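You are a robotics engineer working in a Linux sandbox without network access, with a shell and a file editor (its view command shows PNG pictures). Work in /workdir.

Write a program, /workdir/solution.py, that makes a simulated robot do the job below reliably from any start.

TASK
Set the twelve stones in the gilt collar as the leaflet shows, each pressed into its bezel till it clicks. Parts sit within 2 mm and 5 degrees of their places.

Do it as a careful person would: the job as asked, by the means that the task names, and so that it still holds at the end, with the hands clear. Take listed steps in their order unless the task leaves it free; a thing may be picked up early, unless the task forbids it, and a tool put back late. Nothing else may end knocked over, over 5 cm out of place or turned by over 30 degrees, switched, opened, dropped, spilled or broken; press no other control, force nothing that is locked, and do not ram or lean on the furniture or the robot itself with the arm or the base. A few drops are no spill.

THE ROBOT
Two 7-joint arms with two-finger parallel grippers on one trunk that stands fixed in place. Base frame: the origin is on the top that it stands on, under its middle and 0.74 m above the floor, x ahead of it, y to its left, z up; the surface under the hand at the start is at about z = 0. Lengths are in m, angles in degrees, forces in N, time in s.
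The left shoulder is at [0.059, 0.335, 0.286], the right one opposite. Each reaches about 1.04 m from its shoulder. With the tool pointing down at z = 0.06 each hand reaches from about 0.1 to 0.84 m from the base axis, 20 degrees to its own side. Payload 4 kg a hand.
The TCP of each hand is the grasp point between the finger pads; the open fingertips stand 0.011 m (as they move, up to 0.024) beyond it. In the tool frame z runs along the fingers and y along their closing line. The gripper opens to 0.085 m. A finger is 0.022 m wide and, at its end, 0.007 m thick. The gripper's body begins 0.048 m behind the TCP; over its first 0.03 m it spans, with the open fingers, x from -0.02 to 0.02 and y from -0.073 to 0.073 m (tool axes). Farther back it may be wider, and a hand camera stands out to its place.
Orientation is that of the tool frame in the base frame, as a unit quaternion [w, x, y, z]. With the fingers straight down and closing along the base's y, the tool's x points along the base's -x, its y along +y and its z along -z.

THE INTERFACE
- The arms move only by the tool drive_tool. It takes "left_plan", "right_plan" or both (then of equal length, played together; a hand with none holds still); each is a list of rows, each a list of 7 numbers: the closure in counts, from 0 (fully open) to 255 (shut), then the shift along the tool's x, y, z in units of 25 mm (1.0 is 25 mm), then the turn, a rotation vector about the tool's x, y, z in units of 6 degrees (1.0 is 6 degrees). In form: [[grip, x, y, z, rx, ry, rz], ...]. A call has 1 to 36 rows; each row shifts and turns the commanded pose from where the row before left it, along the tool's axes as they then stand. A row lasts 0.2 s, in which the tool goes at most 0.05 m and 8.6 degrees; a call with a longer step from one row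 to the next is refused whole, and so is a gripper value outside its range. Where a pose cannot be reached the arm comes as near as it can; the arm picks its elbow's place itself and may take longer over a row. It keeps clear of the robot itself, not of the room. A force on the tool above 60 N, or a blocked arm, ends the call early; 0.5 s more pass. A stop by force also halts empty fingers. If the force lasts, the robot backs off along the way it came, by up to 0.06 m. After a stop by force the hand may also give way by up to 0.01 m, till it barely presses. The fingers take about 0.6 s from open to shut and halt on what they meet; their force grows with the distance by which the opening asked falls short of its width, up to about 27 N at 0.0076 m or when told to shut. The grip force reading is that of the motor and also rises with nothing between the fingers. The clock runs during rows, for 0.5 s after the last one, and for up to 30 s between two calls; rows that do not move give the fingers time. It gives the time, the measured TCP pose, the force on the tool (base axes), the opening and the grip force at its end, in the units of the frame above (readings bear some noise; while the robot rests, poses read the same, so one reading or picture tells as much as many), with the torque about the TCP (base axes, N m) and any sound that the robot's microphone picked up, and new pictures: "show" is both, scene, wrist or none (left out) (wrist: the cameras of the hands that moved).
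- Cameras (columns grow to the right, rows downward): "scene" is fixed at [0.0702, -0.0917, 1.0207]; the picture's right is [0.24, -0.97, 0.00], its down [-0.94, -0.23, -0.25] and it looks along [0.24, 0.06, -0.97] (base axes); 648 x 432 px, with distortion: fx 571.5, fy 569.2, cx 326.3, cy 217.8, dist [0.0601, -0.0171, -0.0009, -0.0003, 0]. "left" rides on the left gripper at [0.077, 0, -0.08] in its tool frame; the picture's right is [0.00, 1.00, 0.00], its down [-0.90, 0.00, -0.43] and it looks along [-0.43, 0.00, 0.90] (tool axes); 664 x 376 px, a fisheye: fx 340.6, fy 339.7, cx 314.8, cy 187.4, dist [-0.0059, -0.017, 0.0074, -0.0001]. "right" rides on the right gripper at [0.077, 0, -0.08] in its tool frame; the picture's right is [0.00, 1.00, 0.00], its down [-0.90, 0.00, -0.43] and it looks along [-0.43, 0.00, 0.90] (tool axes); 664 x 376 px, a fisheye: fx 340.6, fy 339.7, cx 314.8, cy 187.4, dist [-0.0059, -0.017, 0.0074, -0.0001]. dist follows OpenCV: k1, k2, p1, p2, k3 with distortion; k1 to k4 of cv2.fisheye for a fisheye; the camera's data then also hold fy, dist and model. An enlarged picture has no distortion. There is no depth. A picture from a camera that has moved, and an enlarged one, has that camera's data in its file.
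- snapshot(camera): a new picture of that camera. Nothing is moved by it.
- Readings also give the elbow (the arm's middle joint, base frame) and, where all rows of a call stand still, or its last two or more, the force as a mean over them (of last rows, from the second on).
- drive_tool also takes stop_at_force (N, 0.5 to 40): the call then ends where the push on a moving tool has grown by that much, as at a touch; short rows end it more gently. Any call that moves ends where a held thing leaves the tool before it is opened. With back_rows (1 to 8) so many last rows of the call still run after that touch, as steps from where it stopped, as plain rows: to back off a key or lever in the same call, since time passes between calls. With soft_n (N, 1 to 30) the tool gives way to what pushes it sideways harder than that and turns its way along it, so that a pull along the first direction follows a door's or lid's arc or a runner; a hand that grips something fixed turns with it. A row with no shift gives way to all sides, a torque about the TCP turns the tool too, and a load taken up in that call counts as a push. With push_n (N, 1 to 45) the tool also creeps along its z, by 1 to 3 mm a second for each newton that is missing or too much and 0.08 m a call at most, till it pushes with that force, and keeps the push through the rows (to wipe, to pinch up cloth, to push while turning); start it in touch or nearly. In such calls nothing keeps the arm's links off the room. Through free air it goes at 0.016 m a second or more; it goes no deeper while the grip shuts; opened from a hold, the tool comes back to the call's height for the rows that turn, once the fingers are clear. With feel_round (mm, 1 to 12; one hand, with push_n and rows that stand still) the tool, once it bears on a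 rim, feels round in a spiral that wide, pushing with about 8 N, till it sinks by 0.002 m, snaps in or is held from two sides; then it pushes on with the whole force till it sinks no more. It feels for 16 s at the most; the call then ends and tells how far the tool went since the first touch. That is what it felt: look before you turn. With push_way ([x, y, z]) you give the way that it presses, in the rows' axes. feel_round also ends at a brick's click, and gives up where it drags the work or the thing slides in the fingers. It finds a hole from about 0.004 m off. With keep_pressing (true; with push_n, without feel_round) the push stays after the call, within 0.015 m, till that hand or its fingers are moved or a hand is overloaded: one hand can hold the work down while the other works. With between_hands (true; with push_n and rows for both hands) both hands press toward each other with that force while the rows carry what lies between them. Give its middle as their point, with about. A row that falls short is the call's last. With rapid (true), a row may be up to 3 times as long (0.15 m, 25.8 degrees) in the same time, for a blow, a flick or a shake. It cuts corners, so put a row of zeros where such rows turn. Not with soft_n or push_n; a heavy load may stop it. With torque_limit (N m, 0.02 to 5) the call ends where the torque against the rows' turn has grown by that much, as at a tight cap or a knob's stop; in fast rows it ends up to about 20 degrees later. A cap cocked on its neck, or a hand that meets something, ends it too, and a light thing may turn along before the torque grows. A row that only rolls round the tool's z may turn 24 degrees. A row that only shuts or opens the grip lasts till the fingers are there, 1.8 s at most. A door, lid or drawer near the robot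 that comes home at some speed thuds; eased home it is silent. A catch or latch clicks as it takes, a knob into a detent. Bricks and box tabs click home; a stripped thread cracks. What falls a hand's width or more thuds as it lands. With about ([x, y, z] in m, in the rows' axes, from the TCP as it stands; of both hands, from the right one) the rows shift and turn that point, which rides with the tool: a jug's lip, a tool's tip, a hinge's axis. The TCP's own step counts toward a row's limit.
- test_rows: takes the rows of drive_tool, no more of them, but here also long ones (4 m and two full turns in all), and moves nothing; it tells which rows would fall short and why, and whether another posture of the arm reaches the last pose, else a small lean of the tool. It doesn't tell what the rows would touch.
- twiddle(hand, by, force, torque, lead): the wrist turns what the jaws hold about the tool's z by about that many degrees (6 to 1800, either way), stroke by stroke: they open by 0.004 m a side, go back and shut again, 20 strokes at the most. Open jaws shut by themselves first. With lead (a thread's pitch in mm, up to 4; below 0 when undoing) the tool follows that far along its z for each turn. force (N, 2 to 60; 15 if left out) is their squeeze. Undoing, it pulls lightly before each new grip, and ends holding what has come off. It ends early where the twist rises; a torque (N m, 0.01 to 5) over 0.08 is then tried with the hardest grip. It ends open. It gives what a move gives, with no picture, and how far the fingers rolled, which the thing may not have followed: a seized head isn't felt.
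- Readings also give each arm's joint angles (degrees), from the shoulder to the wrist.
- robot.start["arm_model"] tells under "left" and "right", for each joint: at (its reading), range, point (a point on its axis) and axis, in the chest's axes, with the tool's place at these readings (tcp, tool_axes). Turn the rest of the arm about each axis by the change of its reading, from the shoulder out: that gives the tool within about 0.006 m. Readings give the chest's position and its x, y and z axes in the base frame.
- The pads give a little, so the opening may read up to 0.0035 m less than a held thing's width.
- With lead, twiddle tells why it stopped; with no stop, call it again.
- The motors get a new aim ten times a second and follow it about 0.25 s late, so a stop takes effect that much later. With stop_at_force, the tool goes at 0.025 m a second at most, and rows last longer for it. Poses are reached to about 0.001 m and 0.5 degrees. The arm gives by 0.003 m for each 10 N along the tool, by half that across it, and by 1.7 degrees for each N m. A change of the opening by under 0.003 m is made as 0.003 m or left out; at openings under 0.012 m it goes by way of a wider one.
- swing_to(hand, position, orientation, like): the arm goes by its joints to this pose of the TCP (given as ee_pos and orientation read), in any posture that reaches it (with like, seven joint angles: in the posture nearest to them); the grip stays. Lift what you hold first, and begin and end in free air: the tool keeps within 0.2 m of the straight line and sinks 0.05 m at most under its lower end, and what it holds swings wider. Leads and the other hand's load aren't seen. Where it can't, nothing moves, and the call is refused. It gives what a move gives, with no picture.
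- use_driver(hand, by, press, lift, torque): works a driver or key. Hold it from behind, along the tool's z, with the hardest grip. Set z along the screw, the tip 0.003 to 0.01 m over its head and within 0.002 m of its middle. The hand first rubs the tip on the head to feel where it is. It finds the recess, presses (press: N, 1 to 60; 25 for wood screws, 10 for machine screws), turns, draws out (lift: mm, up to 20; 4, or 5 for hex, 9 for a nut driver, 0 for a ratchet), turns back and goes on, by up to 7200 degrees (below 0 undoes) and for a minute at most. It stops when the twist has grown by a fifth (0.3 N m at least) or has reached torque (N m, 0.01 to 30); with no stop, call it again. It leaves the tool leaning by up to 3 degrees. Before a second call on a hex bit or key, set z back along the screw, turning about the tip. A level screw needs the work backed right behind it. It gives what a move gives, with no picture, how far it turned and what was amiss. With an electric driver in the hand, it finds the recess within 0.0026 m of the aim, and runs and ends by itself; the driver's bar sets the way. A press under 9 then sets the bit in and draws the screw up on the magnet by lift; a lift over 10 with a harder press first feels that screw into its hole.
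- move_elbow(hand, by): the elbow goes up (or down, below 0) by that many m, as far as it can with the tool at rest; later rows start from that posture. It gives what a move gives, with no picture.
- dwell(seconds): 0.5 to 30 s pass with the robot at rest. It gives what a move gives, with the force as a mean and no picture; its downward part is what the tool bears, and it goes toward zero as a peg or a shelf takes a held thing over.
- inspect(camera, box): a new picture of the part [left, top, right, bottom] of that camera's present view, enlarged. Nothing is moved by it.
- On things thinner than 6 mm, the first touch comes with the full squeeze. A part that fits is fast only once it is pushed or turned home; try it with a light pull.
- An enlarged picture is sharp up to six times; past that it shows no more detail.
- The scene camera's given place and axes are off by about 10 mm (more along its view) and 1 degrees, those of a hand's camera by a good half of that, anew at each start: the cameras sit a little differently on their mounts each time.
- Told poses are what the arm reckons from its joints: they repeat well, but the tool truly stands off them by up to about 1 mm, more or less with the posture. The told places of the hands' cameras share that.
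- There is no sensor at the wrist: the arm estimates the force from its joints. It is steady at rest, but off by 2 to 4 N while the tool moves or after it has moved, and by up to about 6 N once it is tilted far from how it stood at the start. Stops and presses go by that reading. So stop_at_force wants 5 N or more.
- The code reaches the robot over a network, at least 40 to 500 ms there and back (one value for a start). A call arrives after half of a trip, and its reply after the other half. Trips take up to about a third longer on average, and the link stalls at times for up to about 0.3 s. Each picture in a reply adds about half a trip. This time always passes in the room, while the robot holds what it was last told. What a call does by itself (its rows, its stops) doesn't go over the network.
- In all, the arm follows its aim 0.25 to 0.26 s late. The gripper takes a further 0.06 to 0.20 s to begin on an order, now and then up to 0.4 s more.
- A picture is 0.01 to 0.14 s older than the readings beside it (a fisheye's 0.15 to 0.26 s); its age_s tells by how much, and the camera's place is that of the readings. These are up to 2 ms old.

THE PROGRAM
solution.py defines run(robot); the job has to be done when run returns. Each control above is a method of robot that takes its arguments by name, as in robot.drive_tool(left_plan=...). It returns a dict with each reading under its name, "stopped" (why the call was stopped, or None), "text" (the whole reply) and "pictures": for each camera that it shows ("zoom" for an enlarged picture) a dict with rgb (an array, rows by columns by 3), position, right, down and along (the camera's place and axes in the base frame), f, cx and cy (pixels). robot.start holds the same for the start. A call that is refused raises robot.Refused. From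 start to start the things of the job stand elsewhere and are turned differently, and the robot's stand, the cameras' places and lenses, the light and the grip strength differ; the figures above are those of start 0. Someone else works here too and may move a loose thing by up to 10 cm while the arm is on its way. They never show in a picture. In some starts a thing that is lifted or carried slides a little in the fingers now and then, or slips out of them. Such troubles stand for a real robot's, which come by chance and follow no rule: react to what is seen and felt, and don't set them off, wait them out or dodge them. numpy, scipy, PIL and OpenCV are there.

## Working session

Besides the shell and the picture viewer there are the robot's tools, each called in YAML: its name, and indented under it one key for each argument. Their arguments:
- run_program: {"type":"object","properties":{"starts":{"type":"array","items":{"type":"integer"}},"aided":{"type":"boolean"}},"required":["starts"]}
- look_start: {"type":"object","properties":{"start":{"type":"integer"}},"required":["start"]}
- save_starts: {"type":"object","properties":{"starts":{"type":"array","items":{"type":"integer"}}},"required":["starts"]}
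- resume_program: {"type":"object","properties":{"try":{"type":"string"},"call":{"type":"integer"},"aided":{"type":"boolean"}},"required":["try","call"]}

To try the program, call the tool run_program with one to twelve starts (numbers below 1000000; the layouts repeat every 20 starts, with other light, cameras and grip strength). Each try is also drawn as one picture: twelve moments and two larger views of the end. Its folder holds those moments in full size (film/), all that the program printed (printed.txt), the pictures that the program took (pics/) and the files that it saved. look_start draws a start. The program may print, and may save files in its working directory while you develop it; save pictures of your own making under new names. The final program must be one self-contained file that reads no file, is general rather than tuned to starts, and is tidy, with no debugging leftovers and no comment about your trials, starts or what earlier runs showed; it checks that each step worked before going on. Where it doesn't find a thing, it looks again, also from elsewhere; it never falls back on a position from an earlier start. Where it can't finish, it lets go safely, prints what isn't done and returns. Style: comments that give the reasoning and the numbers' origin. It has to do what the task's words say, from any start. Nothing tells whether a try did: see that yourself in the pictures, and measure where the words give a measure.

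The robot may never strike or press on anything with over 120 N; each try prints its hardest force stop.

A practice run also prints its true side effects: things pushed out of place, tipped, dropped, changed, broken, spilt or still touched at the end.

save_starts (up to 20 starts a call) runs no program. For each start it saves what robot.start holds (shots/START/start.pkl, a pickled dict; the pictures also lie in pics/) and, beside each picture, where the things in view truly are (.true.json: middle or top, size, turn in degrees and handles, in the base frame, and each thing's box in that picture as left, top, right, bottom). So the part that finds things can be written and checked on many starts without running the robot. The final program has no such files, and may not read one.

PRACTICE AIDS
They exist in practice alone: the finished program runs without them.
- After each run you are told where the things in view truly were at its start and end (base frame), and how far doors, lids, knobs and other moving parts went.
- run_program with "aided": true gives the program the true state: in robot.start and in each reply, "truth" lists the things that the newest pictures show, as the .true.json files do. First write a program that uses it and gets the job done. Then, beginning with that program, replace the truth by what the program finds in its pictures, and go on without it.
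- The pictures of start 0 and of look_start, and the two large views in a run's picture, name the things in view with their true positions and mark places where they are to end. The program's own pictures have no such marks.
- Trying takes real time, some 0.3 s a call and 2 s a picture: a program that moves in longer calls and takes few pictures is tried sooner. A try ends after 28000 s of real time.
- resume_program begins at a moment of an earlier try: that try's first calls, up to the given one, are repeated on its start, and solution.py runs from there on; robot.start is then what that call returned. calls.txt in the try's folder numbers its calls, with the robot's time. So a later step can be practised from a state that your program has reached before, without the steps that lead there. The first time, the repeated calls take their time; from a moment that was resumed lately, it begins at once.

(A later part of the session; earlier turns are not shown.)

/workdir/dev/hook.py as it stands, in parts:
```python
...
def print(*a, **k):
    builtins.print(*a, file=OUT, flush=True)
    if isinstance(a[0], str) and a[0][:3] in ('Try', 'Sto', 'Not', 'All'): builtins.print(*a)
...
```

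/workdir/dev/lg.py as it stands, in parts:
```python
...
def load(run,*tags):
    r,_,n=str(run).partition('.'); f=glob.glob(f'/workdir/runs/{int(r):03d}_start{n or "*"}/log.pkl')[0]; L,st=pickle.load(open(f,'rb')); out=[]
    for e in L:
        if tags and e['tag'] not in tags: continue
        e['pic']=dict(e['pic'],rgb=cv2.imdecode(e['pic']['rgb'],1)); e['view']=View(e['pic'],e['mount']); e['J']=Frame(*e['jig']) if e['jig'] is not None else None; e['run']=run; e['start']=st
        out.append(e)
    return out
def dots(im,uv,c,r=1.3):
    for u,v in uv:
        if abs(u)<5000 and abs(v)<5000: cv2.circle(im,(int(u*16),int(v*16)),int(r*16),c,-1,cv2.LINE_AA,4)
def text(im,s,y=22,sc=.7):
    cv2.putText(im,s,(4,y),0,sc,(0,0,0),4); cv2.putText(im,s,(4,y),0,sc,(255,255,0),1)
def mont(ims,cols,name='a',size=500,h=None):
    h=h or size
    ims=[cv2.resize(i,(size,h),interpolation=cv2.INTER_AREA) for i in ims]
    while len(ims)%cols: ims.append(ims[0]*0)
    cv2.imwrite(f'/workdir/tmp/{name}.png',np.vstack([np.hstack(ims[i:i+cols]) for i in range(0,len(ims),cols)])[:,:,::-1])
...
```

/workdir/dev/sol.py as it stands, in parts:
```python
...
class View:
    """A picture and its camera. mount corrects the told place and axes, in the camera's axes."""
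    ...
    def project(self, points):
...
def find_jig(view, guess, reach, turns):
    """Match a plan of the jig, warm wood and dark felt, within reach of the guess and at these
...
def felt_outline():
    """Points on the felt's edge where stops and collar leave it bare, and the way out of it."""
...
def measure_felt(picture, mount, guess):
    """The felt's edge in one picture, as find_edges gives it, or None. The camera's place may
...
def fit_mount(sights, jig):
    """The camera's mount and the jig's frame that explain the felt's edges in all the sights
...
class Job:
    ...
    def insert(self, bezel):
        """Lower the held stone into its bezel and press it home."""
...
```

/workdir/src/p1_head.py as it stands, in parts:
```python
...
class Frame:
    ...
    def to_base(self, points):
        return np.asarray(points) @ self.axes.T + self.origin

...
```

run_program:
  starts: [60,61,63,64,71,74,75,77]
  aided: true

```text
start 60: the program ran to its end; ended at 677 s after 358 calls; force stops 0; side effects: none; picture: runs/019_start60/film.png
truly, at the start (base frame, m): teal stone middle [0.297, -0.332, 0.009], turned -15.0 degrees; red stone middle [0.476, -0.336, 0.009], turned -23.0 degrees; blue stone middle [0.169, 0.156, 0.008], turned 24.0 degrees; green stone middle [0.323, 0.287, 0.008], turned 3.0 degrees; red stone middle [0.185, -0.155, 0.009], turned 129.0 degrees; blue stone middle [0.373, -0.195, 0.008], turned 179.0 degrees; green stone middle [0.305, 0.164, 0.008], turned -36.0 degrees; white stone middle [0.24, 0.247, 0.007], turned 58.0 degrees; white stone middle [0.498, 0.165, 0.007], turned -138.0 degrees; white stone middle [0.328, -0.184, 0.007], turned -151.0 degrees; white stone middle [0.177, -0.291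, 0.007], turned 1.0 degrees; white stone middle [0.471, 0.119, 0.007], turned -5.0 degrees; leaflet middle [0.598, -0.094, 0.133], turned -91.0 degrees; gilt collar middle [0.333, -0.01, 0.019], turned -90.0 degrees
truly, at the end (base frame, m): teal stone middle [0.277, -0.01, 0.028], turned -9.0 degrees; red stone middle [0.285, 0.025, 0.028], turned 105.0 degrees; blue stone middle [0.303, -0.071, 0.027], turned -80.0 degrees; green stone middle [0.326, -0.086, 0.027], turned 3.0 degrees; red stone middle [0.284, -0.046, 0.028], turned -142.0 degrees; blue stone middle [0.304, 0.05, 0.027], turned -91.0 degrees; green stone middle [0.307, 0.023, 0.03], turned -81.0 degrees; white stone middle [0.24, 0.247, 0.007], turned 58.0 degrees; white stone middle [0.498, 0.165, 0.007], turned -138.0 degrees; white stone middle [0.328, -0.184, 0.007], turned -151.0 degrees; white stone middle [0.177, -0.291, 0.007], turned 1.0 degrees; white stone middle [0.471, 0.119, 0.007], turned -5.0 degrees; gilt collar middle [0.332, -0.011, 0.019], turned -91.0 degrees; leaflet middle [0.598, -0.094, 0.133], turned -91.0 degrees; brass finial middle [0.31, -0.69, 0.158], turned -90.0 degrees; orange faceted bead middle [0.31, -0.69, 0.128], turned -90.0 degrees
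Trying again: the left hand stopped on its way: the held thing left the tool.
Trying again: the teal stone is not between the fingers.
Trying again: the right hand stopped on its way: the held thing left the tool.
Trying again: the red stone is not between the fingers.
Trying again: the right hand stopped on its way: the held thing left the tool.
Trying again: the green stone is not between the fingers.
Trying again: there is no room to grip the green stone.
Trying again: no green stone is seen where a hand can grip it.
Trying again: there is no room to grip the green stone.
Trying again: no green stone is seen where a hand can grip it.
Trying again: no green stone is seen where a hand can grip it.
Trying again: there is no room to grip the green stone.
Trying again: no green stone is seen where a hand can grip it.
Trying again: there is no room to grip the green stone.
Trying again: no green stone is seen where a hand can grip it.
Trying again: there is no room to grip the green stone.
Trying again: no green stone is seen where a hand can grip it.
Trying again: there is no room to grip the green stone.
Trying again: no green stone is seen where a hand can grip it.
Trying again: there is no room to grip the green stone.
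Trying again: no green stone is seen where a hand can grip it.
Trying again: there is no room to grip the green stone.
Trying again: no green stone is seen where a hand can grip it.
Trying again: there is no room to grip the green stone.
Trying again: no green stone is seen where a hand can grip it.
Trying again: there is no room to grip the green stone.
Trying again: no green stone is seen where a hand can grip it.
Stopped: a green stone could not be set.
Not set: green, white, white, white, white, white.

start 61: the program ran to its end; ended at 1285 s after 667 calls; force stops 0; side effects: none; picture: runs/019_start61/film.png
truly, at the start (base frame, m): teal stone middle [0.44, -0.212, 0.009], turned 34.0 degrees; red stone middle [0.181, -0.234, 0.009], turned 122.0 degrees; blue stone middle [0.297, 0.172, 0.008], turned -98.0 degrees; green stone middle [0.263, -0.18, 0.008], turned -105.0 degrees; red stone middle [0.116, -0.129, 0.009], turned -37.0 degrees; blue stone middle [0.07, -0.068, 0.008], turned 47.0 degrees; green stone middle [0.104, 0.129, 0.008], turned 113.0 degrees; white stone middle [0.286, 0.26, 0.007], turned -166.0 degrees; white stone middle [0.154, 0.271, 0.007], turned -18.0 degrees; white stone middle [0.279, -0.286, 0.007], turned 105.0 degrees; white stone middle [0.317, -0.271, 0.007], turned 26.0 degrees; white stone middle [0.411, 0.282, 0.007], turned 44.0 degrees; leaflet middle [0.55, 0.063, 0.133], turned -91.0 degrees; scrap tray middle [0.29, -0.49, 0.012], turned -90.0 degrees; leaflet middle [0.544, -0.69, 0.133], turned -90.0 degrees; brass finial middle [0.26, -0.69, 0.158], turned -90.0 degrees
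truly, at the end (base frame, m): teal stone middle [0.229, -0.011, 0.028], turned 76.0 degrees; red stone middle [0.237, -0.046, 0.028], turned 77.0 degrees; blue stone middle [0.256, -0.072, 0.027], turned -68.0 degrees; green stone middle [0.278, 0.065, 0.027], turned 158.0 degrees; red stone middle [0.236, 0.024, 0.028], turned -109.0 degrees; blue stone middle [0.254, 0.05, 0.027], turned 143.0 degrees; green stone middle [0.28, -0.086, 0.027], turned 68.0 degrees; white stone middle [0.223, -0.084, 0.026], turned -91.0 degrees; white stone middle [0.221, 0.062, 0.026], turned -6.0 degrees; white stone middle [0.199, 0.029, 0.026], turned 155.0 degrees; white stone middle [0.191, -0.012, 0.026], turned 146.0 degrees; white stone middle [0.2, -0.051, 0.026], turned -49.0 degrees; gilt collar middle [0.284, -0.01, 0.019], turned -89.0 degrees; leaflet middle [0.55, 0.063, 0.133], turned -91.0 degrees
Trying again: the left hand stopped on its way: the held thing left the tool.
Trying again: the red stone is not between the fingers.
Trying again: the left hand stopped on its way: the held thing left the tool.
Trying again: the green stone is not between the fingers.
Trying again: no green stone is seen where a hand can grip it.
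Trying again: no green stone is seen where a hand can grip it.
Trying again: no green stone is seen where a hand can grip it.
Trying again: no green stone is seen where a hand can grip it.
Trying again: no green stone is seen where a hand can grip it.
Trying again: no green stone is seen where a hand can grip it.
Trying again: the right hand stopped on its way: the held thing left the tool.
Trying again: the green stone is not between the fingers.
Trying again: the right hand stopped on its way: the held thing left the tool.
Trying again: the white stone is not between the fingers.
Trying again: the white stone is no longer where it was.
Trying again: the left hand stopped on its way: the held thing left the tool.
Trying again: the white stone is not between the fingers.
Trying again: the right hand stopped on its way: the held thing left the tool.
Trying again: the white stone is not between the fingers.
Trying again: the white stone is no longer where it was.
All twelve stones are set.

start 63: the program ran to its end; ended at 735 s after 425 calls; force stops 0; side effects: none; picture: runs/019_start63/film.png
truly, at the start (base frame, m): teal stone middle [0.419, -0.294, 0.009], turned -50.0 degrees; red stone middle [0.439, -0.238, 0.009], turned 143.0 degrees; blue stone middle [0.448, 0.195, 0.008], turned 176.0 degrees; green stone middle [0.301, 0.119, 0.008], turned -67.0 degrees; red stone middle [0.239, -0.292, 0.009], turned -165.0 degrees; blue stone middle [0.475, -0.167, 0.008], turned 148.0 degrees; green stone middle [0.257, 0.257, 0.008], turned 143.0 degrees; white stone middle [0.178, -0.169, 0.007], turned -171.0 degrees; white stone middle [0.114, -0.047, 0.007], turned -157.0 degrees; white stone middle [0.366, -0.287, 0.007],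 turned -81.0 degrees; white stone middle [0.159, -0.269, 0.007], turned -80.0 degrees; white stone middle [0.15, 0.091, 0.007], turned -160.0 degrees; leaflet middle [0.594, -0.06, 0.133], turned -90.0 degrees; scrap tray middle [0.34, -0.54, 0.012], turned -90.0 degrees; gilt collar middle [0.333, -0.06, 0.019], turned -90.0 degrees; green bead stock jar middle [0.63, 0.32, 0.054], turned -94.0 degrees
truly, at the end (base frame, m): teal stone middle [0.277, -0.061, 0.028], turned 54.0 degrees; red stone middle [0.285, -0.096, 0.028], turned 114.0 degrees; blue stone middle [0.304, 0.0, 0.027], turned 49.0 degrees; green stone middle [0.327, -0.136, 0.027], turned -4.0 degrees; red stone middle [0.285, -0.025, 0.028], turned -91.0 degrees; blue stone middle [0.303, -0.122, 0.027], turned 106.0 degrees; green stone middle [0.328, 0.014, 0.028], turned -116.0 degrees; white stone middle [0.178, -0.169, 0.007], turned -171.0 degrees; white stone middle [0.114, -0.047, 0.007], turned -157.0 degrees; white stone middle [0.366, -0.287, 0.007], turned -81.0 degrees; white stone middle [0.159, -0.269, 0.007], turned -80.0 degrees; white stone middle [0.15, 0.091, 0.007], turned -160.0 degrees; gilt collar middle [0.333, -0.061, 0.019], turned -90.0 degrees; leaflet middle [0.594, -0.06, 0.133], turned -90.0 degrees; green bead stock jar middle [0.63, 0.32, 0.054], turned -94.0 degrees
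Trying again: the right hand stopped on its way: the held thing left the tool.
Trying again: the teal stone is not between the fingers.
Trying again: the right hand stopped on its way: the held thing left the tool.
Trying again: the red stone is not between the fingers.
Trying again: the left hand stopped on its way: the held thing left the tool.
Trying again: the blue stone is not between the fingers.
Trying again: the left hand stopped on its way: the held thing left the tool.
Trying again: the green stone is not between the fingers.
Trying again: the right hand stopped on its way: the held thing left the tool.
Trying again: the green stone is not between the fingers.
Trying again: there is no room to grip the green stone.
Trying again: no green stone is seen where a hand can grip it.
Trying again: there is no room to grip the green stone.
Trying again: no green stone is seen where a hand can grip it.
Trying again: there is no room to grip the green stone.
Trying again: no green stone is seen where a hand can grip it.
Trying again: there is no room to grip the green stone.
Trying again: no green stone is seen where a hand can grip it.
Trying again: there is no room to grip the green stone.
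Trying again: no green stone is seen where a hand can grip it.
Trying again: there is no room to grip the green stone.
Trying again: no green stone is seen where a hand can grip it.
Trying again: there is no room to grip the green stone.
Trying again: no green stone is seen where a hand can grip it.
Trying again: there is no room to grip the green stone.
Trying again: no green stone is seen where a hand can grip it.
Trying again: there is no room to grip the green stone.
Trying again: no green stone is seen where a hand can grip it.
Stopped: a green stone could not be set.
Not set: green, white, white, white, white, white.

start 64: the program ran to its end; ended at 1201 s after 617 calls; force stops 0; side effects: none; picture: runs/019_start64/film.png
truly, at the start (base frame, m): teal stone middle [0.105, 0.006, 0.009], turned -136.0 degrees; red stone middle [0.293, -0.21, 0.009], turned -178.0 degrees; blue stone middle [0.212, 0.211, 0.008], turned 174.0 degrees; green stone middle [0.387, 0.19, 0.008], turned 53.0 degrees; red stone middle [0.086, -0.096, 0.009], turned 126.0 degrees; blue stone middle [0.419, -0.046, 0.008], turned -164.0 degrees; green stone middle [0.418, 0.039, 0.008], turned -140.0 degrees; white stone middle [0.139, 0.07, 0.007], turned -147.0 degrees; white stone middle [0.141, 0.183, 0.007], turned 177.0 degrees; white stone middle [0.236, -0.252, 0.007], turned -96.0 degrees; white stone middle [0.381, -0.24, 0.007], turned -119.0 degrees; white stone middle [0.049, 0.175, 0.007], turned -8.0 degrees; leaflet middle [0.544, -0.01, 0.133], turned -90.0 degrees; green bead stock jar middle [0.58, 0.37, 0.054], turned -94.0 degrees; gilt collar middle [0.283, -0.01, 0.019], turned -90.0 degrees
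truly, at the end (base frame, m): teal stone middle [0.227, -0.01, 0.028], turned 168.0 degrees; red stone middle [0.234, -0.045, 0.028], turned 122.0 degrees; blue stone middle [0.254, 0.051, 0.027], turned 131.0 degrees; green stone middle [0.278, 0.066, 0.027], turned 39.0 degrees; red stone middle [0.235, 0.026, 0.028], turned 66.0 degrees; blue stone middle [0.253, -0.071, 0.027], turned -63.0 degrees; green stone middle [0.277, -0.085, 0.027], turned 146.0 degrees; white stone middle [0.198, 0.031, 0.026], turned 24.0 degrees; white stone middle [0.189, -0.009, 0.026], turned -133.0 degrees; white stone middle [0.221, 0.064, 0.026], turned 85.0 degrees; white stone middle [0.22, -0.083, 0.026], turned -29.0 degrees; white stone middle [0.197, -0.049, 0.026], turned -7.0 degrees; gilt collar middle [0.282, -0.01, 0.019], turned -90.0 degrees; leaflet middle [0.544, -0.01, 0.133], turned -90.0 degrees; brass finial middle [0.26, -0.69, 0.158], turned -90.0 degrees; silver fluted bead middle [0.26, -0.69, 0.141], turned -90.0 degrees
Trying again: the right hand stopped on its way: the held thing left the tool.
Trying again: the teal stone is not between the fingers.
Trying again: the left hand stopped on its way: the held thing left the tool.
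Trying again: the blue stone is not between the fingers.
Trying again: the right hand stopped on its way: the held thing left the tool.
Trying again: the blue stone is not between the fingers.
Trying again: the blue stone is no longer where it was.
Trying again: the right hand stopped on its way: the held thing left the tool.
Trying again: the white stone is not between the fingers.
Trying again: the right hand stopped on its way: the held thing left the tool.
Trying again: the white stone is not between the fingers.
Trying again: the right hand stopped on its way: the held thing left the tool.
Trying again: the white stone is not between the fingers.
Trying again: the left hand stopped on its way: the held thing left the tool.
Trying again: the white stone is not between the fingers.
All twelve stones are set.

start 71: the program ran to its end; ended at 1134 s after 632 calls; force stops 0; side effects: none; picture: runs/019_start71/film.png
truly, at the start (base frame, m): teal stone middle [0.301, -0.241, 0.009], turned -66.0 degrees; red stone middle [0.121, 0.009, 0.009], turned 3.0 degrees; blue stone middle [0.177, 0.179, 0.008], turned -140.0 degrees; green stone middle [0.328, 0.213, 0.008], turned -53.0 degrees; red stone middle [0.421, -0.31, 0.009], turned 166.0 degrees; blue stone middle [0.159, -0.295, 0.008], turned 73.0 degrees; green stone middle [0.172, 0.25, 0.008], turned -66.0 degrees; white stone middle [0.377, 0.198, 0.007], turned 143.0 degrees; white stone middle [0.425, -0.021, 0.007], turned -95.0 degrees; white stone middle [0.174, -0.202, 0.007], turned 78.0 degrees; white stone middle [0.209, -0.22, 0.007], turned 70.0 degrees; white stone middle [0.118, 0.248, 0.007], turned 170.0 degrees; leaflet middle [0.544, -0.01, 0.133], turned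 -90.0 degrees; green bead stock jar middle [0.58, 0.37, 0.054], turned -94.0 degrees; gilt collar middle [0.283, -0.01, 0.019], turned -90.0 degrees; scrap tray middle [0.29, -0.49, 0.012], turned -90.0 degrees
truly, at the end (base frame, m): teal stone middle [0.227, -0.009, 0.028], turned 115.0 degrees; red stone middle [0.235, 0.026, 0.028], turned 33.0 degrees; blue stone middle [0.253, -0.07, 0.027], turned 81.0 degrees; green stone middle [0.277, -0.084, 0.027], turned -129.0 degrees; red stone middle [0.235, -0.044, 0.028], turned 136.0 degrees; blue stone middle [0.253, 0.052, 0.027], turned 58.0 degrees; green stone middle [0.277, 0.067, 0.027], turned -66.0 degrees; white stone middle [0.22, -0.082, 0.026], turned -142.0 degrees; white stone middle [0.198, -0.049, 0.026], turned 16.0 degrees; white stone middle [0.22, 0.064, 0.026], turned -68.0 degrees; white stone middle [0.198, 0.031, 0.026], turned 55.0 degrees; white stone middle [0.189, -0.009, 0.026], turned 155.0 degrees; gilt collar middle [0.283, -0.009, 0.019], turned -90.0 degrees; leaflet middle [0.544, -0.01, 0.133], turned -90.0 degrees
Trying again: the left camera does not get enough clear views of the jig.
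Trying again: the right hand stopped on its way: the held thing left the tool.
Trying again: the teal stone is not between the fingers.
Trying again: the right hand stopped on its way: the held thing left the tool.
Trying again: the blue stone is not between the fingers.
Trying again: the right hand stopped on its way: the held thing left the tool.
Trying again: the white stone is not between the fingers.
Trying again: the right hand stopped on its way: the held thing left the tool.
Trying again: the white stone is not between the fingers.
Trying again: the right hand stopped on its way: the held thing left the tool.
Trying again: the white stone is not between the fingers.
All twelve stones are set.

start 74: the program ran to its end; ended at 1337 s after 664 calls; force stops 0; side effects: none; picture: runs/019_start74/film.png
truly, at the start (base frame, m): teal stone middle [0.197, -0.218, 0.009], turned -59.0 degrees; red stone middle [0.017, -0.085, 0.009], turned -53.0 degrees; blue stone middle [0.423, 0.163, 0.008], turned 171.0 degrees; green stone middle [0.226, 0.222, 0.008], turned 32.0 degrees; red stone middle [-0.036, -0.11, 0.009], turned 149.0 degrees; blue stone middle [0.065, 0.039, 0.008], turned -31.0 degrees; green stone middle [0.171, 0.231, 0.008], turned 169.0 degrees; white stone middle [0.364, 0.223, 0.007], turned 90.0 degrees; white stone middle [0.46, 0.075, 0.007], turned -32.0 degrees; white stone middle [0.273, -0.183, 0.007], turned -27.0 degrees; white stone middle [0.356, -0.101, 0.007], turned 164.0 degrees; white stone middle [0.294, 0.311, 0.007], turned -75.0 degrees; leaflet middle [0.444, -0.19, 0.133], turned -134.0 degrees; gilt collar middle [0.264, 0.005, 0.019], turned -135.0 degrees; green bead stock jar middle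 [0.742, 0.064, 0.054], turned -139.0 degrees
truly, at the end (base frame, m): teal stone middle [0.224, 0.044, 0.028], turned -90.0 degrees; red stone middle [0.255, 0.063, 0.028], turned 85.0 degrees; blue stone middle [0.199, -0.017, 0.027], turned -145.0 degrees; green stone middle [0.313, 0.061, 0.027], turned 129.0 degrees; red stone middle [0.204, 0.014, 0.028], turned -111.0 degrees; blue stone middle [0.286, 0.068, 0.027], turned 69.0 degrees; green stone middle [0.205, -0.044, 0.027], turned -102.0 degrees; white stone middle [0.175, 0.037, 0.026], turned 120.0 degrees; white stone middle [0.198, 0.071, 0.026], turned 23.0 degrees; white stone middle [0.272, 0.1, 0.026], turned 97.0 degrees; white stone middle [0.233, 0.093, 0.026], turned 153.0 degrees; white stone middle [0.167, -0.002, 0.026], turned 1.0 degrees; gilt collar middle [0.263, 0.004, 0.019], turned -136.0 degrees; leaflet middle [0.444, -0.19, 0.133], turned -134.0 degrees
Trying again: the left hand stopped on its way: the held thing left the tool.
Trying again: the red stone is not between the fingers.
Trying again: the left hand stopped on its way: the held thing left the tool.
Trying again: the red stone is not between the fingers.
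Trying again: the right hand stopped on its way: the held thing left the tool.
Trying again: the blue stone is not between the fingers.
Trying again: the right hand stopped on its way: the held thing left the tool.
Trying again: the green stone is not between the fingers.
Trying again: the right hand stopped on its way: the held thing left the tool.
Trying again: the green stone is not between the fingers.
Trying again: the white stone is no longer where it was.
Trying again: the right hand stopped on its way: the held thing left the tool.
Trying again: the white stone is not between the fingers.
Trying again: the right hand stopped on its way: the held thing left the tool.
Trying again: the white stone is not between the fingers.
Trying again: the right arm finds no clear way to [-0.07  -0.687  0.42 ].
Trying again: the right hand stopped on its way: the held thing left the tool.
Trying again: the white stone is not between the fingers.
Trying again: the white stone is no longer where it was.
All twelve stones are set.

start 75: the program ran to its end; ended at 988 s after 585 calls; force stops 0; side effects: none; picture: runs/019_start75/film.png
truly, at the start (base frame, m): teal stone middle [0.365, -0.244, 0.009], turned 43.0 degrees; red stone middle [0.289, -0.294, 0.009], turned -120.0 degrees; blue stone middle [0.131, 0.025, 0.008], turned 31.0 degrees; green stone middle [0.174, 0.065, 0.008], turned 170.0 degrees; red stone middle [0.412, -0.314, 0.009], turned 107.0 degrees; blue stone middle [0.064, -0.067, 0.008], turned -74.0 degrees; green stone middle [0.321, 0.21, 0.008], turned 172.0 degrees; white stone middle [0.222, -0.207, 0.007], turned -171.0 degrees; white stone middle [0.162, -0.046, 0.007], turned 145.0 degrees; white stone middle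 [0.254, -0.409, 0.007], turned -100.0 degrees; white stone middle [0.11, -0.187, 0.007], turned -127.0 degrees; white stone middle [0.238, 0.095, 0.007], turned 57.0 degrees; leaflet middle [0.587, -0.107, 0.133], turned -88.0 degrees; gilt collar middle [0.333, -0.06, 0.019], turned -90.0 degrees; scrap tray middle [0.34, -0.54, 0.012], turned -90.0 degrees
truly, at the end (base frame, m): teal stone middle [0.277, -0.062, 0.028], turned 73.0 degrees; red stone middle [0.284, -0.026, 0.028], turned -44.0 degrees; blue stone middle [0.305, -0.122, 0.027], turned -93.0 degrees; green stone middle [0.326, 0.015, 0.027], turned -130.0 degrees; red stone middle [0.285, -0.097, 0.028], turned 63.0 degrees; blue stone middle [0.302, 0.0, 0.027], turned -14.0 degrees; green stone middle [0.329, -0.136, 0.027], turned 97.0 degrees; white stone middle [0.247, -0.022, 0.026], turned 178.0 degrees; white stone middle [0.239, -0.062, 0.026], turned 131.0 degrees; white stone middle [0.269, 0.011, 0.026], turned 21.0 degrees; white stone middle [0.272, -0.135, 0.026], turned -97.0 degrees; white stone middle [0.249, -0.102, 0.026], turned -3.0 degrees; gilt collar middle [0.333, -0.061, 0.019], turned -89.0 degrees; leaflet middle [0.587, -0.107, 0.133], turned -88.0 degrees
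Trying again: the left hand stopped on its way: the held thing left the tool.
Trying again: the blue stone is not between the fingers.
Trying again: the blue stone did not click.
Trying again: the fingers met something on the way down to the blue stone.
Trying again: the left hand stopped on its way: the held thing left the tool.
Trying again: the white stone is not between the fingers.
Trying again: the fingers met something on the way down to the white stone.
Trying again: the right hand stopped on its way: the held thing left the tool.
Trying again: the white stone is not between the fingers.
All twelve stones are set.

start 77: the program ran to its end; ended at 985 s after 506 calls; force stops 0; side effects: none; picture: runs/019_start77/film.png
truly, at the start (base frame, m): teal stone middle [0.26, -0.171, 0.009], turned 7.0 degrees; red stone middle [0.118, 0.2, 0.009], turned 9.0 degrees; blue stone middle [0.173, 0.224, 0.008], turned -26.0 degrees; green stone middle [0.277, 0.249, 0.008], turned 157.0 degrees; red stone middle [0.093, -0.108, 0.009], turned 76.0 degrees; blue stone middle [0.14, -0.134, 0.008], turned -31.0 degrees; green stone middle [0.271, 0.299, 0.008], turned 170.0 degrees; white stone middle [0.103, 0.245, 0.007], turned 160.0 degrees; white stone middle [0.249, 0.42, 0.007], turned 48.0 degrees; white stone middle [0.113, -0.238, 0.007], turned -105.0 degrees; white stone middle [0.119, -0.067, 0.007], turned -165.0 degrees; white stone middle [0.391, 0.219, 0.007], turned 48.0 degrees; green bead stock jar middle [0.58, 0.42, 0.054], turned -94.0 degrees; leaflet middle [0.534, 0.034, 0.133], turned -89.0 degrees; gilt collar middle [0.283, 0.04, 0.019], turned -90.0 degrees
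truly, at the end (base frame, m): teal stone middle [0.227, 0.04, 0.028], turned 36.0 degrees; red stone middle [0.234, 0.075, 0.028], turned 79.0 degrees; blue stone middle [0.254, -0.021, 0.027], turned -101.0 degrees; green stone middle [0.278, -0.035, 0.027], turned 158.0 degrees; red stone middle [0.235, 0.004, 0.028], turned 2.0 degrees; blue stone middle [0.253, 0.101, 0.027], turned -91.0 degrees; green stone middle [0.276, 0.116, 0.027], turned -130.0 degrees; white stone middle [0.189, 0.039, 0.026], turned -170.0 degrees; white stone middle [0.197, 0.08, 0.026], turned 102.0 degrees; white stone middle [0.207, 0.014, 0.027], turned -103.0 degrees; white stone middle [0.198, -0.001, 0.026], turned 145.0 degrees; white stone middle [0.221, -0.034, 0.026], turned 137.0 degrees; gilt collar middle [0.282, 0.04, 0.019], turned -89.0 degrees; leaflet middle [0.534, 0.034, 0.133], turned -89.0 degrees; brass finial middle [0.26, -0.64, 0.158], turned -90.0 degrees; silver fluted bead middle [0.26, -0.64, 0.141], turned -90.0 degrees
Trying again: the red stone is no longer where it was.
Trying again: the right hand stopped on its way: the held thing left the tool.
Trying again: the white stone is not between the fingers.
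Trying again: the right hand stopped on its way: the held thing left the tool.
Trying again: the white stone is not between the fingers.
Trying again: the left hand stopped on its way: the held thing left the tool.
Trying again: the white stone is not between the fingers.
Trying again: no white stone is seen where a hand can grip it.
Trying again: no white stone is seen where a hand can grip it.
Trying again: no white stone is seen where a hand can grip it.
Trying again: no white stone is seen where a hand can grip it.
Trying again: no white stone is seen where a hand can grip it.
Trying again: no white stone is seen where a hand can grip it.
Trying again: no white stone is seen where a hand can grip it.
Trying again: no white stone is seen where a hand can grip it.
Trying again: no white stone is seen where a hand can grip it.
Trying again: no white stone is seen where a hand can grip it.
Trying again: no white stone is seen where a hand can grip it.
Trying again: no white stone is seen where a hand can grip it.
Trying again: no white stone is seen where a hand can grip it.
Trying again: no white stone is seen where a hand can grip it.
Trying again: no white stone is seen where a hand can grip it.
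Trying again: no white stone is seen where a hand can grip it.
Trying again: no white stone is seen where a hand can grip it.
Stopped: a white stone could not be set.
Not set: white.
```

```bash
cd /workdir; for s in 60 63 77 61; do echo == $s; grep -nE "SLIP|fit_posture|TILTED|Trying|stones_in.*(1[5-9]|2[0-9])\]" runs/019_start$s/log.txt | cut -c1-220 | tail -n 60 | awk '{k=$0; sub(/^[0-9]+:/,"",k)} !seen[k]++' | head -24; done
```

```text
== 60
262:   TILTED {'name': 'green stone', 'centre': [0.307, 0.023, 0.03], 'size': [0.018, 0.018, 0.015], 'yaw': -81.0, 'tilt': 31, 'foot_top_z': [0.017, 0.043]}
263:   > fit_posture ('green', [-26, 30, 16], 90, 80, 0.56, 'TRUE', (31, [0.017, 0.043], [0.4, 3.8]))
265:Trying again: there is no room to grip the green stone.
266:Trying again: no green stone is seen where a hand can grip it.
270:   > stones_in [('green', [308, 21, 19])]
277:   > stones_in [('green', [305, 22, 19])]
280:   > fit_posture ('green', [-29, 32, 16], 180, 0, 0.61, 'TRUE', (31, [0.017, 0.043], [1.7, 0.6]))
287:   > stones_in [('green', [309, 22, 19]), ('white', [327, -180, 0])]
291:   > stones_in [('green', [306, 23, 19])]
294:   > fit_posture ('green', [-28, 32, 16], 180, 0, 0.65, 'TRUE', (31, [0.017, 0.043], [1.0, 0.2]))
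301:   > stones_in [('green', [309, 23, 19])]
309:   > fit_posture ('green', [-25, 31, 16], 90, 90, 0.51, 'TRUE', (31, [0.017, 0.043], [-0.3, 2.5]))
316:   > stones_in [('green', [309, 21, 19])]
320:   > stones_in [('green', [306, 21, 19])]
323:   > fit_posture ('green', [-26, 30, 16], 90, 80, 0.55, 'TRUE', (31, [0.017, 0.043], [0.3, 3.7]))
339:   > fit_posture ('green', [-28, 32, 19], 0, 0, 0.6, 'TRUE', (31, [0.017, 0.043], [1.0, 0.4]))
346:   > stones_in [('white', [327, -180, 0]), ('green', [308, 22, 19])]
350:   > stones_in [('green', [306, 24, 19])]
353:   > fit_posture ('green', [-28, 33, 16], 180, 0, 0.65, 'TRUE', (31, [0.017, 0.043], [0.5, -0.6]))
367:   > stones_in [('green', [306, 22, 19])]
370:   > fit_posture ('green', [-26, 30, 16], 90, 80, 0.51, 'TRUE', (31, [0.017, 0.043], [0.7, 3.4]))
== 63
328:   TILTED {'name': 'green stone', 'centre': [0.328, 0.014, 0.028], 'size': [0.018, 0.018, 0.015], 'yaw': -116.0, 'tilt': 90, 'foot_top_z': [0.019, 0.037]}
329:   > fit_posture ('green', [-6, 74, 22], 90, 330, 0.7, 'TRUE', (90, [0.019, 0.037], [-0.2, 0.4]))
331:Trying again: there is no room to grip the green stone.
332:Trying again: no green stone is seen where a hand can grip it.
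336:   > stones_in [('green', [328, 15, 19]), ('white', [152, 92, 0]), ('white', [115, -46, 0])]
341:   > stones_in [('green', [327, 15, 19])]
344:   > fit_posture ('green', [-6, 76, 15], 90, 330, 0.62, 'TRUE', (90, [0.019, 0.037], [1.2, -2.5]))
351:   > stones_in [('green', [327, 17, 19]), ('white', [151, 92, 0])]
355:   > stones_in [('green', [329, 13, 19])]
358:   > fit_posture ('green', [-6, 74, 19], 90, 330, 0.62, 'TRUE', (90, [0.019, 0.037], [1.0, -1.1]))
365:   > stones_in [('green', [328, 15, 19]), ('white', [153, 89, 0])]
372:   > fit_posture ('green', [-2, 72, 15], 90, 150, 0.61, 'TRUE', (90, [0.019, 0.037], [-2.7, 1.6]))
379:   > stones_in [('green', [328, 16, 19]), ('white', [181, -166, 0])]
386:   > fit_posture ('green', [-5, 73, 15], 90, 340, 0.6, 'TRUE', (90, [0.019, 0.037], [-0.4, 0.2]))
393:   > stones_in [('green', [328, 16, 19]), ('white', [152, 89, 0]), ('white', [182, -167, 0])]
400:   > stones_in [('green', [328, 16, 19])]
403:   > fit_posture ('green', [-6, 75, 22], 90, 330, 0.68, 'TRUE', (90, [0.019, 0.037], [-0.7, -0.6]))
410:   > stones_in [('green', [329, 16, 19]), ('white', [152, 91, 0]), ('white', [115, -47, 0])]
414:   > stones_in [('green', [326, 14, 19])]
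417:   > fit_posture ('green', [-6, 74, 22], 90, 330, 0.69, 'TRUE', (90, [0.019, 0.037], [-0.3, 0.4]))
431:   > fit_posture ('green', [-6, 74, 22], 90, 330, 0.68, 'TRUE', (90, [0.019, 0.037], [-0.5, -0.4]))
== 77
341:   > fit_posture ('white', [-60, 373, 0], 0, 0, 0.68, 'TRUE', (0, [0.0, 0.014], [0.3, 0.5]))
357:   > fit_posture ('white', [-50, 301, 0], 0, 0, 0.7, 'TRUE', (0, [0.0, 0.014], [-0.3, -0.6]))
398:   > fit_posture ('white', [-140, -240, 0], 0, 0, 0.78, 'TRUE', (0, [0.0, 0.014], [-0.4, 2.5]))
406:SLIP [0.2181 0.0569 0.0749]
407:Trying again: the left hand stopped on its way: the held thing left the tool.
408:Trying again: the white stone is not between the fingers.
412:   TILTED {'name': 'white stone', 'centre': [0.207, 0.014, 0.027], 'size': [0.015, 0.015, 0.014], 'yaw': -103.0, 'tilt': 90, 'foot_top_z': [0.017, 0.036]}
416:   > stones_in [('white', [210, 15, 19])]
417:Trying again: no white stone is seen where a hand can grip it.
421:   > stones_in [('white', [209, 13, 19])]
429:   > stones_in [('white', [211, 13, 19])]
462:   > stones_in [('white', [211, 14, 19])]
== 61
106:   > stones_in [('red', [211, 47, 19])]
108:   TILTED {'name': 'red stone', 'centre': [0.209, 0.048, 0.028], 'size': [0.025, 0.025, 0.017], 'yaw': 72.0, 'tilt': 163, 'foot_top_z': [0.016, 0.04]}
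109:   > fit_posture ('red', [-74, 58, 24], 0, 0, 0.55, 'TRUE', (163, [0.016, 0.04], [0.6, 0.1]))
123:   TILTED {'name': 'red stone', 'centre': [0.353, 0.173, 0.009], 'size': [0.025, 0.025, 0.017], 'yaw': 72.0, 'tilt': 180, 'foot_top_z': [0.0, 0.017]}
127:   > fit_posture ('red', [70, 182, 0], 180, 0, 0.77, 'TRUE', (180, [0.0, 0.017], [-0.1, 0.7]))
141:   TILTED {'name': 'red stone', 'centre': [0.357, 0.177, 0.013], 'size': [0.025, 0.025, 0.017], 'yaw': -30.0, 'tilt': 90, 'foot_top_z': [-0.005, 0.03]}
145:   > fit_posture ('red', [77, 190, 0], 90, 240, 0.79, 'TRUE', (90, [-0.005, 0.03], [-2.2, -3.6]))
161:   > fit_posture ('red', [79, 194, 0], 0, 0, 0.81, 'TRUE', (0, [0.0, 0.017], [0.2, -0.5]))
241:SLIP [ 0.2653 -0.1198  0.0749]
242:Trying again: the left hand stopped on its way: the held thing left the tool.
243:Trying again: the green stone is not between the fingers.
274:Trying again: no green stone is seen where a hand can grip it.
297:   > stones_in [('white', [318, -272, 0]), ('white', [279, -287, 0]), ('green', [266, -144, 16])]
302:   > fit_posture ('green', [-17, -134, 16], 0, 0, 0.56, 'TRUE', (0, [0.016, 0.031], [0.0, 0.6]))
318:   > fit_posture ('green', [41, -180, 0], 0, 0, 0.75, 'TRUE', (0, [0.0, 0.015], [-0.2, 0.7]))
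326:SLIP [ 0.3079 -0.1186  0.0746]
327:Trying again: the right hand stopped on its way: the held thing left the tool.
337:   > fit_posture ('green', [28, -149, 0], 0, 0, 0.6, 'TRUE', (0, [0.0, 0.015], [-0.7, 0.3]))
385:SLIP [ 0.209  -0.0497  0.0746]
387:Trying again: the white stone is not between the fingers.
391:   TILTED {'name': 'white stone', 'centre': [0.182, -0.079, 0.023], 'size': [0.015, 0.015, 0.014], 'yaw': -164.0, 'tilt': 180, 'foot_top_z': [0.016, 0.03]}
392:   > stones_in [('white', [181, -81, 16]), ('white', [318, -272, 0])]
396:   > stones_in [('white', [184, -79, 16])]
399:   > fit_posture ('white', [-101, -70, 16], 180, 0, 0.8, 'TRUE', (180, [0.016, 0.03], [-0.7, 0.3]))
```

```bash
cd /workdir; grep -nE "measure_felt|fit_mount|Trying" runs/019_start71/log.txt | head -30 | cut -c1-200; cat > tmp/e5.py <<'EOF'
import sys; sys.path.insert(0,'/workdir/dev')
from lg import *
E=[e for e in load('19.71','calibrate') if e['hand']=='left']
print(len(E))
ims=[]
for e in E[:8]:
    im=e['pic']['rgb'].copy()
    jig,score=find_jig(View(e['pic'],e['mount']),e['J'],0.05,np.arange(-6,6.1,1.5))
    dots(im,e['view'].project(jig.to_base(felt_outline()[0])),(255,0,255),2)
    text(im,'%.2f'%score); ims.append(im)
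mont(ims,4,size=400)
EOF
python3 tmp/e5.py
```

```text
6:   > measure_felt 1.0
7:   > fit_mount (array([-0.0168, -0.3377,  3.4082,  3.429 ,  5.1197,  0.5068]), array([ 0.2836, -0.0145, -0.6372]), 0.23246869360115957)
9:   > measure_felt 1.0
10:   > fit_mount (array([ 3.7394, -0.3427,  3.4111,  2.6173,  5.9905,  0.6224]), array([ 0.2841, -0.0103, -0.6332]), 0.33706192313401095)
12:   > measure_felt 1.0
13:   > fit_mount (array([ 4.2774, -0.3378,  3.4746,  2.2068,  7.0407, -0.4932]), array([ 0.2838, -0.0095, -0.5134]), 0.4922746833549354)
16:   > measure_felt 0.9895833333333334
17:   > fit_mount (array([ 4.2474, -0.8264,  3.363 ,  0.695 ,  7.0524, -0.446 ]), array([ 0.2837, -0.0096, -0.5152]), 1.1908753332416564)
36:   > measure_felt 1.0
37:   > fit_mount (array([-0.0004, -0.0109,  0.1099,  0.0928,  8.9112,  0.8546]), array([ 0.2753, -0.6075, -0.2298]), 0.4073248955266087)
38:Trying again: the left camera does not get enough clear views of the jig.
66:Trying again: the right hand stopped on its way: the held thing left the tool.
67:Trying again: the teal stone is not between the fingers.
214:Trying again: the right hand stopped on its way: the held thing left the tool.
215:Trying again: the blue stone is not between the fingers.
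359:Trying again: the right hand stopped on its way: the held thing left the tool.
360:Trying again: the white stone is not between the fingers.
482:Trying again: the right hand stopped on its way: the held thing left the tool.
483:Trying again: the white stone is not between the fingers.
551:Trying again: the right hand stopped on its way: the held thing left the tool.
552:Trying again: the white stone is not between the fingers.
1
```

View /workdir/tmp/a.png

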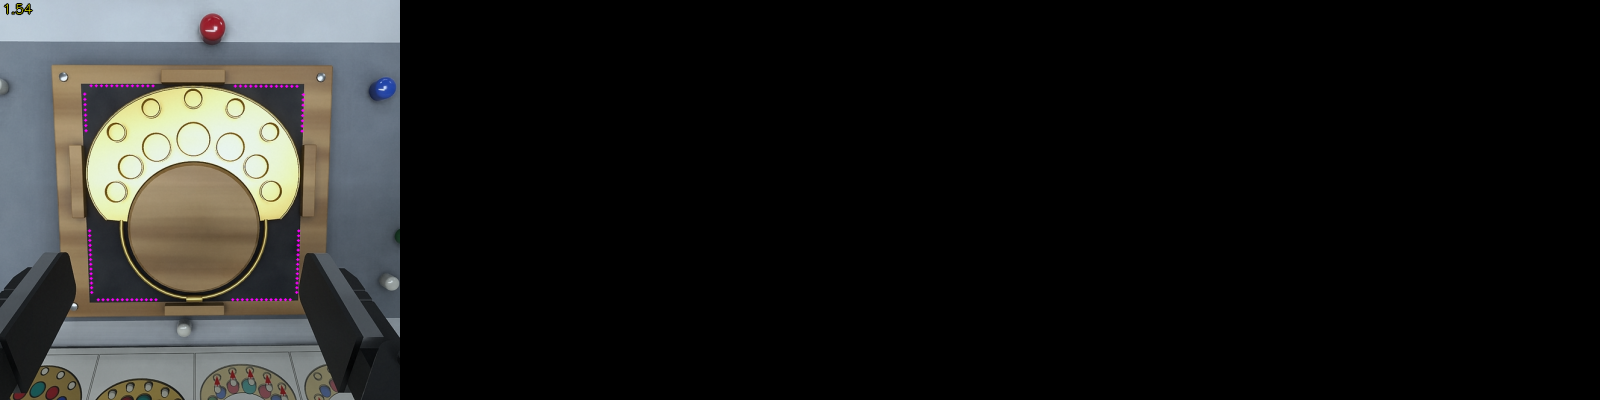

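```bash
cd /workdir; cat > tmp/e6.py <<'EOF'
import sys; sys.path.insert(0,'/workdir/dev')
from lg import *
e=[e for e in load('19.71','calibrate') if e['hand']=='left'][0]
edges=measure_felt(e['pic'],np.zeros(6),e['J'])
m,j,mis=fit_mount([(e['pic'],edges)],e['J']); print(m*1000,j.values,mis)
found,pixels,across=edges
print(((e['view'].project(e['J'].to_base(felt_outline()[0][found]))-pixels)*across).sum(1))
EOF
python3 tmp/e6.py; grep -c "enough clear" runs/01[0-9]_start*/log.txt | grep -v ":0"
```

```text
[-0.    -0.011  0.11   0.093  8.911  0.855] [ 0.275 -0.607 -0.23 ] 0.4073248955266087
[ -0.624  -0.549  -0.675  -0.6    -0.525  -0.451  -0.376  -0.302   0.173   0.247   0.322   0.196   0.27    1.255   1.329   1.402   1.476   1.55    2.223   2.097   2.171
   2.244   2.118   2.191   2.264   2.338  11.546  12.076  11.806  11.536  11.467  11.798  11.529  11.26   10.13    9.866   9.801  10.138   9.874   9.81    9.547   9.284
   9.821   9.558   9.495  10.033   9.971   9.509  -7.752  -7.77   -7.787  -7.805  -7.823  -7.841  -7.858  -7.876  -7.894  -7.911  -7.929  -7.947  -7.964  -8.246  -8.263
  -8.281  -8.298  -8.316  -8.333  -8.351  -8.368  -8.386  -8.403  -8.421  -8.438  -8.456 -18.432 -18.569 -18.106 -18.243 -18.38  -17.918 -18.255 -17.593 -16.992 -16.534
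 -16.676 -16.819 -16.361 -16.504 -16.647 -15.99  -16.333 -16.276 -16.42  -15.963 -16.307 -16.251]
runs/014_start14/log.txt:12
runs/019_start71/log.txt:1
```

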